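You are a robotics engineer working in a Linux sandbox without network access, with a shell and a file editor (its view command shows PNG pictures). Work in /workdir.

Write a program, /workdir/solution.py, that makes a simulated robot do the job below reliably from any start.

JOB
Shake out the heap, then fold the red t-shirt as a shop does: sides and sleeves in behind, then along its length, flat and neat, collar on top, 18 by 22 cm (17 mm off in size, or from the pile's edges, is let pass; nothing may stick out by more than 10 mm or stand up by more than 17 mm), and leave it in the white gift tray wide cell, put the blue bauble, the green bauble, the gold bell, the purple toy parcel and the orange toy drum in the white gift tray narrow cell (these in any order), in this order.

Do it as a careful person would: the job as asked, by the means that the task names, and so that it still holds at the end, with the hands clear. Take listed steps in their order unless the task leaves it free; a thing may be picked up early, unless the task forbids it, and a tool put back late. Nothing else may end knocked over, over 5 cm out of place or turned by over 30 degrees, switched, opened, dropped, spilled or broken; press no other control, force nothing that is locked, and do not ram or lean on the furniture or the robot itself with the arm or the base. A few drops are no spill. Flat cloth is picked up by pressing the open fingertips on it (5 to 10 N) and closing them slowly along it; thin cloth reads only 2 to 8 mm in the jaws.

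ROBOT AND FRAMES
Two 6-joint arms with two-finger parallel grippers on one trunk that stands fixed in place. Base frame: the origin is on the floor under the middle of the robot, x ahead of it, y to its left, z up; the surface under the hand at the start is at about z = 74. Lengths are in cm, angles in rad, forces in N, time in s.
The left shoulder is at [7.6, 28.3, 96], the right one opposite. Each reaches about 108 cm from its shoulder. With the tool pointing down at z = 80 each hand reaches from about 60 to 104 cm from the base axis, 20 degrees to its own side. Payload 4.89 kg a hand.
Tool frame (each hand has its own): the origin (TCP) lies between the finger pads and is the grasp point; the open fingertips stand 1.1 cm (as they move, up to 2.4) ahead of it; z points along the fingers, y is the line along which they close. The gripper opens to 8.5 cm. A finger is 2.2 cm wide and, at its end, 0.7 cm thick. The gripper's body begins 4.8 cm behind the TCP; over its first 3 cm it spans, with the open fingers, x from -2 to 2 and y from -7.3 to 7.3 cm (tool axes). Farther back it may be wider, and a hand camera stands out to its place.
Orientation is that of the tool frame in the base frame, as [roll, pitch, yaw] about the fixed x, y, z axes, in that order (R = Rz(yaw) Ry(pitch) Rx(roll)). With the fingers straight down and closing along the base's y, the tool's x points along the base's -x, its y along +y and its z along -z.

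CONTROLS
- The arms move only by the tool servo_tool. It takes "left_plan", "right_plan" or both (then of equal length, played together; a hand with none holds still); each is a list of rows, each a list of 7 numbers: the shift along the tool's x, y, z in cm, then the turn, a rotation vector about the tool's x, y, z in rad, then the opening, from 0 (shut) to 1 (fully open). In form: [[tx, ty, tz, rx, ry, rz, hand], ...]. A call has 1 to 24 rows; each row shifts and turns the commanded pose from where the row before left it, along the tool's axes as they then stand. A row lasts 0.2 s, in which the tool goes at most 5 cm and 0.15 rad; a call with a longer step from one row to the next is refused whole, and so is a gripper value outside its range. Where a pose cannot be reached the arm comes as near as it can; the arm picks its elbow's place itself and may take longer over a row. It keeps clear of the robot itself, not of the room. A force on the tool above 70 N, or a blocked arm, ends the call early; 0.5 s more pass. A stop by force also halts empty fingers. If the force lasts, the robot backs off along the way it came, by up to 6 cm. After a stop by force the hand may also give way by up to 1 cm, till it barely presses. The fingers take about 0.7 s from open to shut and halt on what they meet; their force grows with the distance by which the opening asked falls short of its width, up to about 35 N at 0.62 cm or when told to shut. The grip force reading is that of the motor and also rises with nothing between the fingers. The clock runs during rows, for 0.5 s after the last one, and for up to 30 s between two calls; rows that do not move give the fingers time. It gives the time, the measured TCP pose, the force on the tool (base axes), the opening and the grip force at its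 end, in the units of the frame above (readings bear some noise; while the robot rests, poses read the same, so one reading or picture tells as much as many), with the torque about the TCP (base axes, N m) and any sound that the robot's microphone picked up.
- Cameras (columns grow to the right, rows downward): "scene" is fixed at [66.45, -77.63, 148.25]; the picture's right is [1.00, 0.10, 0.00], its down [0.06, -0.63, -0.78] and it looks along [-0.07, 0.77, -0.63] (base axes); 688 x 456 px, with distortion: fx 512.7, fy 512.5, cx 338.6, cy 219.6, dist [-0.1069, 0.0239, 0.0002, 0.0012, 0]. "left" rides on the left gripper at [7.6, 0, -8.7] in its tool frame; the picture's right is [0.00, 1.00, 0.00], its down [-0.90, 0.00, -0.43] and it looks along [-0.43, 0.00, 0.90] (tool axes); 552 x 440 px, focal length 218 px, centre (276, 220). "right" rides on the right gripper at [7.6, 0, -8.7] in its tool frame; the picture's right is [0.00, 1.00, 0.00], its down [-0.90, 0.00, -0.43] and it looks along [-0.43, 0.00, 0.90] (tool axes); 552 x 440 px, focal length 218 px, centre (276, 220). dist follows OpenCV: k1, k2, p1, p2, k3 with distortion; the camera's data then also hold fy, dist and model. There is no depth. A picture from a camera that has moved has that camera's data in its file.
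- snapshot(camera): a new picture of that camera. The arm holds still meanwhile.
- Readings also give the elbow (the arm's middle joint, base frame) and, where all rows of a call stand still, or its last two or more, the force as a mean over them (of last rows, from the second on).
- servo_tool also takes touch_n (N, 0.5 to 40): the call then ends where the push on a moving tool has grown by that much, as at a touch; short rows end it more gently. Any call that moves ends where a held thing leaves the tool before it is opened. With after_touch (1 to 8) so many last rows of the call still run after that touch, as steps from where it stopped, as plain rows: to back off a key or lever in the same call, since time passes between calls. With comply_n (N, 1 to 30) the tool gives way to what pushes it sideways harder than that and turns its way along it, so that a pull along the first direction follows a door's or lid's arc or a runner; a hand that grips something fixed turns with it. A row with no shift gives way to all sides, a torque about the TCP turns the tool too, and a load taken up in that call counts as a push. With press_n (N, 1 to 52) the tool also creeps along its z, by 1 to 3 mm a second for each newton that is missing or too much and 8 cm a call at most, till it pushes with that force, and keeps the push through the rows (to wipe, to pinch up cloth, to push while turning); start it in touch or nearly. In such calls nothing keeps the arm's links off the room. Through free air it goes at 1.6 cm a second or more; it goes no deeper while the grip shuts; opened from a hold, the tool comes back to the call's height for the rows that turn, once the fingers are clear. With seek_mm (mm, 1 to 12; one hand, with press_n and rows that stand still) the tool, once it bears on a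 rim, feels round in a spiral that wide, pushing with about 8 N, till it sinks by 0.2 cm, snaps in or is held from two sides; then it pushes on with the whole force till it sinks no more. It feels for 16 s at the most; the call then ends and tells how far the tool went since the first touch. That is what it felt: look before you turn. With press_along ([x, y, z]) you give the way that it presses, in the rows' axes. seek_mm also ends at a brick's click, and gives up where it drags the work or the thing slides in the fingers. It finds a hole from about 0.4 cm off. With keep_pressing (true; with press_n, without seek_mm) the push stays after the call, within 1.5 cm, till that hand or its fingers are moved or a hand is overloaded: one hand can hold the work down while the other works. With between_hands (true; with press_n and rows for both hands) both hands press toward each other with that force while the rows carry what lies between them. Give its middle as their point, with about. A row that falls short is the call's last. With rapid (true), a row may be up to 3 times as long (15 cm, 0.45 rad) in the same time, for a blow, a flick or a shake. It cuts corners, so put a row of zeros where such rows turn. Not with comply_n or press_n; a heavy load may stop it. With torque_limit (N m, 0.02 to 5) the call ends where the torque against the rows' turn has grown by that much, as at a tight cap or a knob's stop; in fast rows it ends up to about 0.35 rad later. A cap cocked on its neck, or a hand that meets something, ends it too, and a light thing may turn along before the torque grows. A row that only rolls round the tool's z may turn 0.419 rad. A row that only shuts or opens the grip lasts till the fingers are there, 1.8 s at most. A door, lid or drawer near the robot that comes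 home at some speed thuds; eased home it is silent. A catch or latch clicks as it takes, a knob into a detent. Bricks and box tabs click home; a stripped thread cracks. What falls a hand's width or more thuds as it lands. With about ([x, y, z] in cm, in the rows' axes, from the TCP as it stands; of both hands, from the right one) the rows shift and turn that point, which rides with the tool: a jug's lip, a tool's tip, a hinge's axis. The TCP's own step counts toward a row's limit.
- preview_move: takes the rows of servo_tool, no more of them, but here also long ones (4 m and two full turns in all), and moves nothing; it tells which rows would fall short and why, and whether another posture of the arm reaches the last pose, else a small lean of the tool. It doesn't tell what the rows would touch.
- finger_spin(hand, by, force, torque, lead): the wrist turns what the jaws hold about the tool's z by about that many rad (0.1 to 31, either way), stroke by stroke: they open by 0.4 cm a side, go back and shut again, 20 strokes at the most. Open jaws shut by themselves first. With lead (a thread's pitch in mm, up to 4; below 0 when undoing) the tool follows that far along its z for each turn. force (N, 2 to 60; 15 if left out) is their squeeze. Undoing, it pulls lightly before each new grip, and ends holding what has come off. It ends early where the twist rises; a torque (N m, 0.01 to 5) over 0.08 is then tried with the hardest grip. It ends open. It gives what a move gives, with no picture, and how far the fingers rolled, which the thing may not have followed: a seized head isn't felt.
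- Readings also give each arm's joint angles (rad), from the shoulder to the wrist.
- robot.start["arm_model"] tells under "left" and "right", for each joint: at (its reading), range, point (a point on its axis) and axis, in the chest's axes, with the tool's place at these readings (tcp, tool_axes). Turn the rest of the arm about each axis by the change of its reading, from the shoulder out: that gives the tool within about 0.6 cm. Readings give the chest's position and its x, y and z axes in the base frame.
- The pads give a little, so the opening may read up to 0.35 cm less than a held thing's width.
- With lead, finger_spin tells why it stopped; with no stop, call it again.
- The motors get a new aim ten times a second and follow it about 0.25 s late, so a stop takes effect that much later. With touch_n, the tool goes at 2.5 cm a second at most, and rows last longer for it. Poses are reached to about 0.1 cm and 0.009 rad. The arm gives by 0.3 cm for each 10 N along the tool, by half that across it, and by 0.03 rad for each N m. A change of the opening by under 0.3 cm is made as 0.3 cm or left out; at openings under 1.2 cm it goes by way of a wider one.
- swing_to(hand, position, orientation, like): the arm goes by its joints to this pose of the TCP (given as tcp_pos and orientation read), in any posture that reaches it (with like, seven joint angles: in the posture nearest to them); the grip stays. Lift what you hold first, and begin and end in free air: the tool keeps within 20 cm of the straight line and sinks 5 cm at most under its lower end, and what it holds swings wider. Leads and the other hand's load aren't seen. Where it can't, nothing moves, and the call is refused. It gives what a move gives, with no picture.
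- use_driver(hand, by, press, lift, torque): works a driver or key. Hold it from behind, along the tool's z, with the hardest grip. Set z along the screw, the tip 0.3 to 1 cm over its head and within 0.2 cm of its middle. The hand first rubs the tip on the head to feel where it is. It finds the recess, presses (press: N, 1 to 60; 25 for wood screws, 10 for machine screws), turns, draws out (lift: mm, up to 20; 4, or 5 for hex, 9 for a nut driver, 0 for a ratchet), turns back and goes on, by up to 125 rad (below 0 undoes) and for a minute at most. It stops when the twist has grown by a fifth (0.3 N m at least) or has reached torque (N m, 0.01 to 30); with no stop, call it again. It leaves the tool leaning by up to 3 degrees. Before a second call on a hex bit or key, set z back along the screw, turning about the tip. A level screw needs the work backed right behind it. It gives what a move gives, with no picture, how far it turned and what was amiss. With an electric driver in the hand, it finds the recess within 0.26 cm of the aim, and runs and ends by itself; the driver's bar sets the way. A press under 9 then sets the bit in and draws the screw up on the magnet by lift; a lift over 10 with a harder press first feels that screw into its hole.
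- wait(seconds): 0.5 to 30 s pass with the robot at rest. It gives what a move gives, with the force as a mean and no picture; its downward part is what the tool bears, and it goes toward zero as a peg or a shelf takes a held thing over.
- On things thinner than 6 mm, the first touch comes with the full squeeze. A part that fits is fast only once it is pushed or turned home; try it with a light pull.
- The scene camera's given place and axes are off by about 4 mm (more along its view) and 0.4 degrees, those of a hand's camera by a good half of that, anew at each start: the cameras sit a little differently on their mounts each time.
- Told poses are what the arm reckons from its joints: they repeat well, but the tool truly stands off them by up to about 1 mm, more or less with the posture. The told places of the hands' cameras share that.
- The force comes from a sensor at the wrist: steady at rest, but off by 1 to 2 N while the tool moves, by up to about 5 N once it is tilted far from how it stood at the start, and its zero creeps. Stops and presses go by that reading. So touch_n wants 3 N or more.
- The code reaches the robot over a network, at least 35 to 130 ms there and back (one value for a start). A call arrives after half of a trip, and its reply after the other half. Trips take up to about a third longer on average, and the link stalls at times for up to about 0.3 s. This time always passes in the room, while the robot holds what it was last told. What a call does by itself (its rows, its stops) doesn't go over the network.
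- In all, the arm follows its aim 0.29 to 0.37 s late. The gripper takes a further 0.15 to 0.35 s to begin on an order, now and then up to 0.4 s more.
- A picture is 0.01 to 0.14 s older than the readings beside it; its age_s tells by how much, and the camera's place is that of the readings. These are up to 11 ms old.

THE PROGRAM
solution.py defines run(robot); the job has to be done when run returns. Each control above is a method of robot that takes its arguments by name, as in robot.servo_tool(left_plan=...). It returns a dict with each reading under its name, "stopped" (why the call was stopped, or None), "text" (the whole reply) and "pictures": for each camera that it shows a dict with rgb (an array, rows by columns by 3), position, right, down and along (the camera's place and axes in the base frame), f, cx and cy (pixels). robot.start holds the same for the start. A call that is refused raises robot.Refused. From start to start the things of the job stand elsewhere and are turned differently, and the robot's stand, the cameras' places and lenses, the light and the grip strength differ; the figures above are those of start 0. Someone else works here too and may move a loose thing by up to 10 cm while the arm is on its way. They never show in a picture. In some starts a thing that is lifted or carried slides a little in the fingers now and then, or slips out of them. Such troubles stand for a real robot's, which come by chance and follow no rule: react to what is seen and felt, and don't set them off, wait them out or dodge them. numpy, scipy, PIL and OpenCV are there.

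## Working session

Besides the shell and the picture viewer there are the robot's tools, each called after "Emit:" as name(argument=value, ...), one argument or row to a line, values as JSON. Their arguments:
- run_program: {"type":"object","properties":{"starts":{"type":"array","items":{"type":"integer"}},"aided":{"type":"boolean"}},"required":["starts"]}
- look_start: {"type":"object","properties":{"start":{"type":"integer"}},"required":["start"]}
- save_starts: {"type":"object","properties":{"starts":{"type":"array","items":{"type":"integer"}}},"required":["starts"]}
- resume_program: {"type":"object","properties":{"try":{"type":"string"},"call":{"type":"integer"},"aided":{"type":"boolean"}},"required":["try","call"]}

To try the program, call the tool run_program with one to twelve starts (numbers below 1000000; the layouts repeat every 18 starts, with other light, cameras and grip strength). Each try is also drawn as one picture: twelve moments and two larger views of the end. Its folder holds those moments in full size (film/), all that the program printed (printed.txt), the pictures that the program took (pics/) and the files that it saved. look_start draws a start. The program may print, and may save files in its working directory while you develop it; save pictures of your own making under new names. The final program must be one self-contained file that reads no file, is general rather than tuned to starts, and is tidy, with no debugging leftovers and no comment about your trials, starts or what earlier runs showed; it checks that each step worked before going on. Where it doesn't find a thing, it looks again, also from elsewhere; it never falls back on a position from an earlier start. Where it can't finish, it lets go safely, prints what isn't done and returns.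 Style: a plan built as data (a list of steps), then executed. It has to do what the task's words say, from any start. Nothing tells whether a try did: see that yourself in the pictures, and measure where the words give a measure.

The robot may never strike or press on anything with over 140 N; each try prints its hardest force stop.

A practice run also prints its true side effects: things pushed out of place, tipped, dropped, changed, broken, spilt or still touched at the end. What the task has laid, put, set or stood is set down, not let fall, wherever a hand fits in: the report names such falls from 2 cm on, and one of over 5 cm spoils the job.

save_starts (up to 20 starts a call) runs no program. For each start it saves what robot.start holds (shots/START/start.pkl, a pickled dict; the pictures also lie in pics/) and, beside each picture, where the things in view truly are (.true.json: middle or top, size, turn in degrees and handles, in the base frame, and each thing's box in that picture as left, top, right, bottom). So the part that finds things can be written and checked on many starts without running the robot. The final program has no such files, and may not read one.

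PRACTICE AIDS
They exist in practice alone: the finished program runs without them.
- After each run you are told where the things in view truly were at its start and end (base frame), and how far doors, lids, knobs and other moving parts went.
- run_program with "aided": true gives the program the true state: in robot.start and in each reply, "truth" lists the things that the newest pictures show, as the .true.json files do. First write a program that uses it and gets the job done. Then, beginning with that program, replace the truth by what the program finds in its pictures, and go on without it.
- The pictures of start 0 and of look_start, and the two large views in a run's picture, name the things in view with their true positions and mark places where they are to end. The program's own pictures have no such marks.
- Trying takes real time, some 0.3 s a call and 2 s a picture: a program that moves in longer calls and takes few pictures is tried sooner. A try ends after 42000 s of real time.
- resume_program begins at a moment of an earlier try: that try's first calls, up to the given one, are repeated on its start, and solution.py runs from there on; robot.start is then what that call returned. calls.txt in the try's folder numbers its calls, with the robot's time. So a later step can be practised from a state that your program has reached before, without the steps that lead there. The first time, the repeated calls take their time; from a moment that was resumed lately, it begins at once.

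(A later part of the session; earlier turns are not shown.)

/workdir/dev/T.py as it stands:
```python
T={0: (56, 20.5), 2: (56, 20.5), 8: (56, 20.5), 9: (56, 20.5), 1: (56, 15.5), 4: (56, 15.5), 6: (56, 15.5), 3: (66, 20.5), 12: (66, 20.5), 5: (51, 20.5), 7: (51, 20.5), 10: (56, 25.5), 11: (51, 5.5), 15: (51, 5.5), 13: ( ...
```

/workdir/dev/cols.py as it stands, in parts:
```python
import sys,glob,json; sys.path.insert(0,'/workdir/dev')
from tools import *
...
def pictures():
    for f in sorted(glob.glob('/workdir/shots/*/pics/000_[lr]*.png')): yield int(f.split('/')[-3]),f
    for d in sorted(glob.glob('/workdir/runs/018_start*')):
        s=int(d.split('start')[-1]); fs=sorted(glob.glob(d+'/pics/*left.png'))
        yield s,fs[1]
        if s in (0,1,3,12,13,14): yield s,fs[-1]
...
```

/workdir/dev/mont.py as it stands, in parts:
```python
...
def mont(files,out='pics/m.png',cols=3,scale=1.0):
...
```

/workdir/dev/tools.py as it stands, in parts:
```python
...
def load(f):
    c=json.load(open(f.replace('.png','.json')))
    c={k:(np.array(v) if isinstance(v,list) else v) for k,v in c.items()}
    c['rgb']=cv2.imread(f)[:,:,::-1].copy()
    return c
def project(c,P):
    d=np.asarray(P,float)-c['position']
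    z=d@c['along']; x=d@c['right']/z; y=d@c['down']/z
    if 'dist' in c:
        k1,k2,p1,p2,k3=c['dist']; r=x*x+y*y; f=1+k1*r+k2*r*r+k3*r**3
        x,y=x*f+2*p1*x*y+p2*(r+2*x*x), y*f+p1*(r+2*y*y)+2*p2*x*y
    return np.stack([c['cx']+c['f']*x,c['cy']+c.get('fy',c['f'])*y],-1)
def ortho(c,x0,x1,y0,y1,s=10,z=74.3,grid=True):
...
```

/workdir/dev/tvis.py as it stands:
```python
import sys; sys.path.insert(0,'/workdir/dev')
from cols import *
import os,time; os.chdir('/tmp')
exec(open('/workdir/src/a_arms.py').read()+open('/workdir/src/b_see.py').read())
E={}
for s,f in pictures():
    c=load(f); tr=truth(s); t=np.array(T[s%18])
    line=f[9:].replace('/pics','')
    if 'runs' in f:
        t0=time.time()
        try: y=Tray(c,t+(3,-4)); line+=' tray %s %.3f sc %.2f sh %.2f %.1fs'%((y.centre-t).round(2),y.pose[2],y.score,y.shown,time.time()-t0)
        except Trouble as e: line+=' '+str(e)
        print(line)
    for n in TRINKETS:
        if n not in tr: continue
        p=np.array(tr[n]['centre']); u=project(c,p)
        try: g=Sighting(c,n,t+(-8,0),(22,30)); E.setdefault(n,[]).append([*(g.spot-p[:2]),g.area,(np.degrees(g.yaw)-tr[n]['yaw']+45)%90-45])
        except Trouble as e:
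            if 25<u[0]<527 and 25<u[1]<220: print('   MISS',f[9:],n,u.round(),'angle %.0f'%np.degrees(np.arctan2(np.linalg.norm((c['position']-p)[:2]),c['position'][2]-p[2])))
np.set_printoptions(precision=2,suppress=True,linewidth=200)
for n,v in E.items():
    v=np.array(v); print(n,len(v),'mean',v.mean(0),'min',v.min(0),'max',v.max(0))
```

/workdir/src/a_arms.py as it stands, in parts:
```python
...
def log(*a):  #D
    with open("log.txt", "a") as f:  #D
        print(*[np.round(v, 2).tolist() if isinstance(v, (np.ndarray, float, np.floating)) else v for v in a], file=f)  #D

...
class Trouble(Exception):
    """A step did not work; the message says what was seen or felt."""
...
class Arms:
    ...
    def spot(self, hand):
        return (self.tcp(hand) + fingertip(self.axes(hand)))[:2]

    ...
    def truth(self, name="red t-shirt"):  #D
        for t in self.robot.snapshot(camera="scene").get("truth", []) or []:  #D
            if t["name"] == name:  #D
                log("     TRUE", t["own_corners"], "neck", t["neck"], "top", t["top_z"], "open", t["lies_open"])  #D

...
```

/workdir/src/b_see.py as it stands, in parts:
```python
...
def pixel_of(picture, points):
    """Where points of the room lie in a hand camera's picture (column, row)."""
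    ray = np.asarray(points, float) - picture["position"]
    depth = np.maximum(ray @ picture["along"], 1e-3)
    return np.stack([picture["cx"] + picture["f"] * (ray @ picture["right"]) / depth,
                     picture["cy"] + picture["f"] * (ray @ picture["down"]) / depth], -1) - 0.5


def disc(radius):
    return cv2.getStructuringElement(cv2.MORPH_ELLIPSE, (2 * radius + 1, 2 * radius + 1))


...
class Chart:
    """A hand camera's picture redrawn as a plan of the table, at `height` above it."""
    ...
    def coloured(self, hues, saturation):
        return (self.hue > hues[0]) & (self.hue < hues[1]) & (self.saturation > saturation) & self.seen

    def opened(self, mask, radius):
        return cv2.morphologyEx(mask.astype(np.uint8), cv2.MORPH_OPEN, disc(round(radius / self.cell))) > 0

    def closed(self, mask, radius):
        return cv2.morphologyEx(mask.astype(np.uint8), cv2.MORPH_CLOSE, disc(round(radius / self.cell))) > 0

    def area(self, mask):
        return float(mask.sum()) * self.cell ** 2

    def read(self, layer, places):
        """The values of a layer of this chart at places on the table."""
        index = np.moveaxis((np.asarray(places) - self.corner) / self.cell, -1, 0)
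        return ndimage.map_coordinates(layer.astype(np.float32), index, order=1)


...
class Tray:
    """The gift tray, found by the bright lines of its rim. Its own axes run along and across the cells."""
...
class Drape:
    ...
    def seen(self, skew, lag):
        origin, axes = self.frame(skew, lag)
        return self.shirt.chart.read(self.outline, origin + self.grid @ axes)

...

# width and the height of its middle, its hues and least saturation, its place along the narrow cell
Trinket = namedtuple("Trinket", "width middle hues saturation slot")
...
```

View /workdir/pics/m.png

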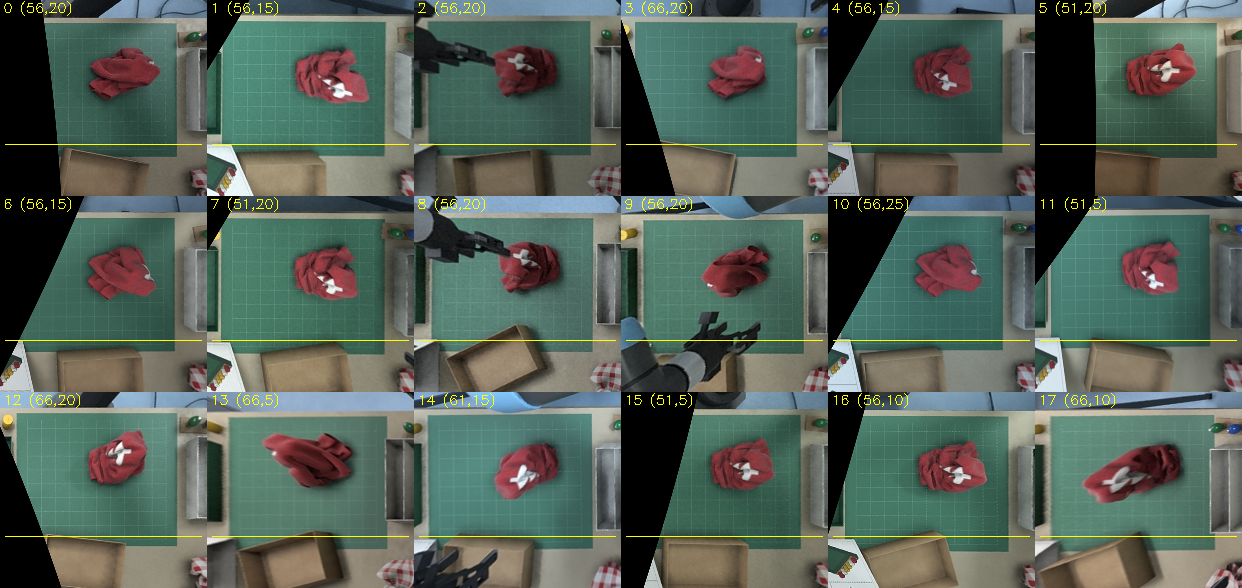

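```bash
cd /workdir && python3 - <<'E'
s=open('src/b_see.py').read()
i=s.index("# width and the height of its middle")
s=s[:i]+'''# its width, the height of its middle, its hues, and its place along the narrow cell
Trinket = namedtuple("Trinket", "width middle hues slot")
TRINKETS = {
    "purple toy parcel": Trinket(3.0, 1.4, (245, 300), 9.7),
    "orange toy drum": Trinket(3.0, 1.3, (10, 33), -9.7),
    "gold bell": Trinket(3.2, 1.2, (29, 58), 0.0),
    "blue bauble": Trinket(3.5, 1.8, (205, 240), 4.9),
    "green bauble": Trinket(3.5, 1.8, (115, 162), -4.9),
}


class Sighting:
    """A trinket in one picture: where it is if it stands as high as the tray's floor, and how it is turned."""

    def __init__(self, picture, name, near, half):
        trinket = TRINKETS[name]
        chart = Chart(picture, near, half, Tray.FLOOR + trinket.middle, cell=0.1)
        self.eye, self.height = chart.eye, chart.height
        found = []
        for least in (0.24, 0.32, 0.4, 0.48, 0.56) if trinket.hues[0] > 100 else (0.42, 0.5, 0.58):
            colour = chart.opened(chart.coloured(trinket.hues, least), 0.1)
            if "drum" in name:
                blobs = [self.with_drumhead(chart, side) for side in self.pieces(chart, chart.closed(colour, 0.3), 0.5, 16)]
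            else:
                blobs = self.pieces(chart, chart.opened(ndimage.binary_fill_holes(chart.closed(colour, 0.6)), 0.9), 4.5, 24)
            for blob in map(hull, blobs):
                fit = -abs(np.log(chart.area(blob) / self.outline_area(chart.places[blob].mean(0), trinket)))
                if fit > -0.9 and chart.seen[cv2.dilate(blob.astype(np.uint8), disc(2)) > 0].all():
                    found.append((fit + 2 * chart.saturation[blob & colour].mean(), blob))
        if not found:
            raise Trouble(f"no {name} in view")
        blob = max(found, key=lambda entry: entry[0])[1]
        self.spot = chart.places[blob].mean(0)
        self.area = chart.area(blob) / self.outline_area(self.spot, trinket)  #D
        slope = np.stack(np.gradient(cv2.GaussianBlur(chart.saturation, (0, 0), 1.2)), -1)[blob] @ (1, 1j)
        self.yaw = float(np.angle((slope ** 4 / (abs(slope) ** 2 + 1e-9)).sum()) / 4)

    @staticmethod
    def pieces(chart, mask, least, most):
        labels, _ = ndimage.label(mask)
        areas = np.bincount(labels.ravel()) * chart.cell ** 2
        return [labels == i for i in np.flatnonzero((areas > least) & (areas < most))]

    @staticmethod
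    def with_drumhead(chart, side):
        """The drum's orange side together with its white head."""
        distance = np.linalg.norm(chart.places - chart.places[side].mean(0), axis=-1)
        light = chart.rgb.min(-1)
        head = chart.opened((light > 0.85 * np.percentile(light[distance < 3], 92)) & (chart.saturation < 0.25) & (distance < 4.5), 0.8)
        return side | head

    def outline_area(self, spot, trinket):
        slant = np.linalg.norm(spot - self.eye[:2]) / (self.eye[2] - self.height)
        return 0.8 * trinket.width ** 2 * (1 + 0.5 * slant)

    def crossed(self, other):
        """With a sighting from elsewhere: the trinket's spot, and the height of what it stands on."""
        mine, its = ((s.eye[:2] - s.spot) / (s.eye[2] - s.height) for s in (self, other))
        rise = (other.spot - self.spot) @ (mine - its) / ((mine - its) @ (mine - its))
        log("     crossed", self.spot, other.spot, "rise", rise, "areas", self.area, other.area)  #D
        if np.linalg.norm(self.spot - other.spot + rise * (mine - its)) > 0.8 or not -2 < rise < 5:
            raise Trouble("the trinket has moved")
        rise *= rise > 1.2
        return self.spot + rise * mine, Tray.FLOOR + rise
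'''
open('src/b_see.py','w').write(s)
E
time python3 dev/tvis.py | grep -v tray
```

```text
   MISS shots/12/pics/000_left.png orange toy drum [224.  40.] angle 17
   MISS shots/13/pics/000_left.png orange toy drum [220.  90.] angle 14
   MISS shots/14/pics/000_left.png orange toy drum [182.  93.] angle 21
   MISS runs/018_start12/pics/002_left.png orange toy drum [324. 139.] angle 13
   MISS runs/018_start13/pics/002_left.png orange toy drum [282. 141.] angle 6
   MISS runs/018_start14/pics/002_left.png orange toy drum [334. 111.] angle 18
   MISS runs/018_start15/pics/002_left.png purple toy parcel [218.  46.] angle 27
   MISS runs/018_start15/pics/002_left.png orange toy drum [251.  50.] angle 24
   MISS runs/018_start17/pics/002_left.png orange toy drum [274. 137.] angle 6
   MISS runs/018_start3/pics/002_left.png orange toy drum [317. 125.] angle 14
purple toy parcel 29 mean [-0.2  -0.15  0.88 -0.79] min [ -0.78  -1.89   0.53 -13.14] max [ 0.26  0.49  1.13 12.37]
orange toy drum 19 mean [ -0.26  -1.46   1.18 -14.82] min [ -2.05 -13.97   1.04 -42.14] max [ 2.7   0.31  2.35 40.34]
gold bell 35 mean [ 0.21 -0.06  0.89 -7.79] min [ -0.7   -1.11   0.77 -37.77] max [ 0.85  0.96  1.02 20.77]
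blue bauble 35 mean [ 2.03  2.93  0.85 -1.54] min [ -0.77  -1.     0.71 -44.71] max [31.47 37.17  2.02 43.54]
green bauble 30 mean [ 1.8  -0.87  0.71  3.23] min [ -1.32 -10.06   0.48 -44.54] max [30.43  0.32  1.25 40.89]
real	0m24.885s
user	0m24.191s
sys	0m1.212s
```

```bash
cd /workdir && cat > dev/tvis.py <<'E'
import sys; sys.path.insert(0,'/workdir/dev')
from cols import *
import os,time; os.chdir('/tmp')
exec(open('/workdir/src/a_arms.py').read()+open('/workdir/src/b_see.py').read())
E={}; ims=[]
for s,f in pictures():
    c=load(f); tr=truth(s); t=np.array(T[s%18])
    for n in TRINKETS:
        if n not in tr: continue
        p=np.array(tr[n]['centre']); u=project(c,p); inview=25<u[0]<527 and 25<u[1]<220
        ang=np.degrees(np.arctan2(np.linalg.norm((c['position']-p)[:2]),c['position'][2]-p[2]))
        try:
            g=Sighting(c,n,t+(-8,0),(22,30)); e=g.spot-p[:2]
            if np.linalg.norm(e)>1.3:
                print('   FAR',f[9:],n,e.round(1),'area %.2f'%g.area,'inview',inview,'angle %.0f'%ang)
                im=ortho(c,g.spot[0]-6,g.spot[0]+6,g.spot[1]-6,g.spot[1]+6,14,74+g.height,False); cv2.putText(im,n[:12]+' '+f.split('/')[-3][-7:],(2,12),0,0.4,(0,255,255)); ims.append(im)
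            else: E.setdefault(n,[]).append([*e,g.area,(np.degrees(g.yaw)-tr[n]['yaw']+45)%90-45])
        except Trouble as e:
            if inview and (ang>22 or 'drum' not in n): print('   MISS',f[9:],n,u.round(),'angle %.0f'%ang)
np.set_printoptions(precision=2,suppress=True,linewidth=200)
for n,v in E.items():
    v=np.array(v); print(n,len(v),'mean',v.mean(0),'min',v.min(0),'max',v.max(0))
if ims: mont(ims,out='/workdir/pics/m.png',cols=7)
E
python3 dev/tvis.py
```

```text
   FAR shots/0/pics/000_right.png orange toy drum [-0.1 -3. ] area 1.16 inview False angle 46
   FAR shots/0/pics/000_right.png green bauble [30.4 -5.8] area 1.03 inview True angle 25
   FAR shots/1/pics/000_left.png blue bauble [22.5 32.5] area 2.02 inview False angle 44
   FAR shots/10/pics/000_left.png blue bauble [31.5 37.2] area 1.19 inview False angle 40
   FAR shots/11/pics/000_left.png blue bauble [21.  35.8] area 0.90 inview False angle 47
   FAR shots/13/pics/000_right.png orange toy drum [  2.7 -14. ] area 1.29 inview False angle 54
   FAR shots/4/pics/000_right.png purple toy parcel [ 0.2 -1.9] area 0.53 inview False angle 44
   FAR shots/5/pics/000_left.png orange toy drum [ -2.  -11.1] area 2.35 inview True angle 16
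   FAR shots/7/pics/000_right.png green bauble [25.6 -4.6] area 1.25 inview False angle 36
   FAR runs/018_start12/pics/113_left.png green bauble [  1.7 -10.1] area 0.97 inview True angle 39
   MISS runs/018_start15/pics/002_left.png purple toy parcel [218.  46.] angle 27
   MISS runs/018_start15/pics/002_left.png orange toy drum [251.  50.] angle 24
   FAR runs/018_start3/pics/002_left.png green bauble [-1.3 -3.9] area 1.10 inview True angle 20
purple toy parcel 28 mean [-0.21 -0.09  0.9  -1.26] min [ -0.78  -1.09   0.65 -13.14] max [0.26 0.49 1.13 8.35]
gold bell 35 mean [ 0.21 -0.06  0.89 -7.79] min [ -0.7   -1.11   0.77 -37.77] max [ 0.85  0.96  1.02 20.77]
blue bauble 32 mean [-0.13 -0.09  0.81 -0.8 ] min [ -0.77  -1.     0.71 -44.71] max [ 0.31  0.61  0.9  43.54]
green bauble 26 mean [-0.09 -0.07  0.65  3.62] min [ -0.72  -1.09   0.48 -44.54] max [ 0.41  0.32  0.79 40.89]
orange toy drum 16 mean [ -0.34   0.02   1.11 -18.66] min [ -0.82  -0.64   1.04 -42.14] max [ 0.09  0.31  1.19 40.34]
```

View /workdir/pics/m.png

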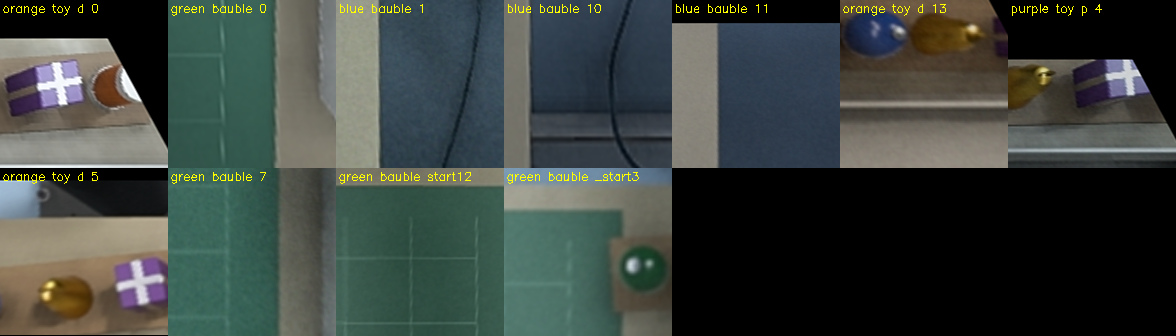

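```bash
cd /workdir && python3 - <<'E'
s=open('src/b_see.py').read()
a=s.index("            for blob in map(hull, blobs):"); b=s.index("        if not found:\n            raise Trouble(f\"no {name} in view\")")
s=s[:a]+'''            for blob in map(hull, blobs):
                misfit = abs(np.log(chart.area(blob) / self.outline_area(chart.places[blob].mean(0), trinket)))
                inner, outer = (cv2.dilate(blob.astype(np.uint8), disc(radius)) > 0 for radius in (3, 9))
                unlike = np.log((chart.rgb[outer & ~inner] + 10) / (np.median(chart.rgb[blob & colour], 0) + 10))
                contrast = np.percentile(np.linalg.norm(unlike, axis=1), 20)
                if misfit < 0.6 and contrast > 0.35 and chart.seen[inner].all():
                    found.append((min(contrast, 1.0) - misfit, blob))
                    self.dbg = getattr(self, "dbg", []) + [(least, round(misfit, 2), round(contrast, 2))]  #D
'''+s[b:]
s=s.replace("(1 + 0.5 * slant)","(1 + (0.3 if trinket.width > 3 else 0.6) * slant)")
s=s.replace("(0.24, 0.32, 0.4, 0.48, 0.56) if trinket.hues[0] > 100 else (0.42, 0.5, 0.58)","(0.18, 0.26, 0.34, 0.42, 0.5, 0.58)")
open('src/b_see.py','w').write(s)
E
sed -i "s/else: E.setdefault(n,\[\]).append(\[\*e,g.area,/else: E.setdefault(n,[]).append([*e,g.area,max(d[2] for d in g.dbg),/; s/'area %.2f'%g.area,/'area %.2f'%g.area,g.dbg,/" dev/tvis.py; time python3 dev/tvis.py | sed 's/np.float[36][24]//g'
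```

```text
   FAR shots/0/pics/000_right.png orange toy drum [-0.1 -3. ] area 1.09 [(0.34, (0.25), (1.11)), (0.42, (0.18), (1.15)), (0.5, (0.14), (1.14)), (0.58, (0.08), (1.11))] inview False angle 46
   FAR shots/13/pics/000_left.png orange toy drum [  1.7 -27.1] area 1.60 [(0.18, (0.47), (0.56)), (0.26, (0.47), (0.56))] inview True angle 14
   FAR shots/13/pics/000_right.png orange toy drum [  2.7 -14. ] area 1.21 [(0.42, (0.59), (0.48)), (0.5, (0.19), (0.5))] inview False angle 54
   FAR shots/2/pics/000_right.png orange toy drum [  1.5 -21. ] area 1.73 [(0.26, (0.55), (0.58))] inview False angle 51
   FAR shots/3/pics/000_left.png orange toy drum [ 0.  -1.5] area 1.47 [(0.18, (0.39), (0.37))] inview False angle 20
   FAR shots/8/pics/000_right.png orange toy drum [  3.8 -14.1] area 1.72 [(0.34, (0.54), (0.67))] inview False angle 51
   FAR shots/8/pics/000_right.png gold bell [ 1.9 -8.5] area 0.99 [(0.18, (0.01), (0.47)), (0.26, (0.03), (0.47)), (0.26, (0.26), (0.4))] inview False angle 43
   MISS runs/018_start3/pics/128_left.png green bauble [145.  39.] angle 39
purple toy parcel 29 mean [-0.19 -0.06  0.98  0.5  -1.36] min [ -0.79  -0.86   0.75   0.41 -12.86] max [0.25 0.49 1.19 0.62 6.76]
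gold bell 35 mean [ 0.21 -0.07  0.97  0.91 -7.94] min [ -0.72  -1.11   0.88   0.67 -35.76] max [ 0.84  0.96  1.03  1.09 20.77]
blue bauble 32 mean [-0.12 -0.1   0.92  0.89  7.86] min [ -0.75  -1.03   0.76   0.71 -43.03] max [ 0.34  0.6   1.    1.04 44.85]
green bauble 28 mean [-0.12 -0.1   0.77  0.68  4.48] min [ -0.73  -1.12   0.57   0.46 -44.47] max [ 0.36  0.3   0.98  0.94 43.53]
orange toy drum 18 mean [ -0.32   0.02   1.06   0.84 -13.63] min [ -0.82  -0.64   1.01   0.44 -42.14] max [ 0.09  0.31  1.12  1.19 40.34]
real	0m31.598s
user	0m30.700s
sys	0m1.224s
```

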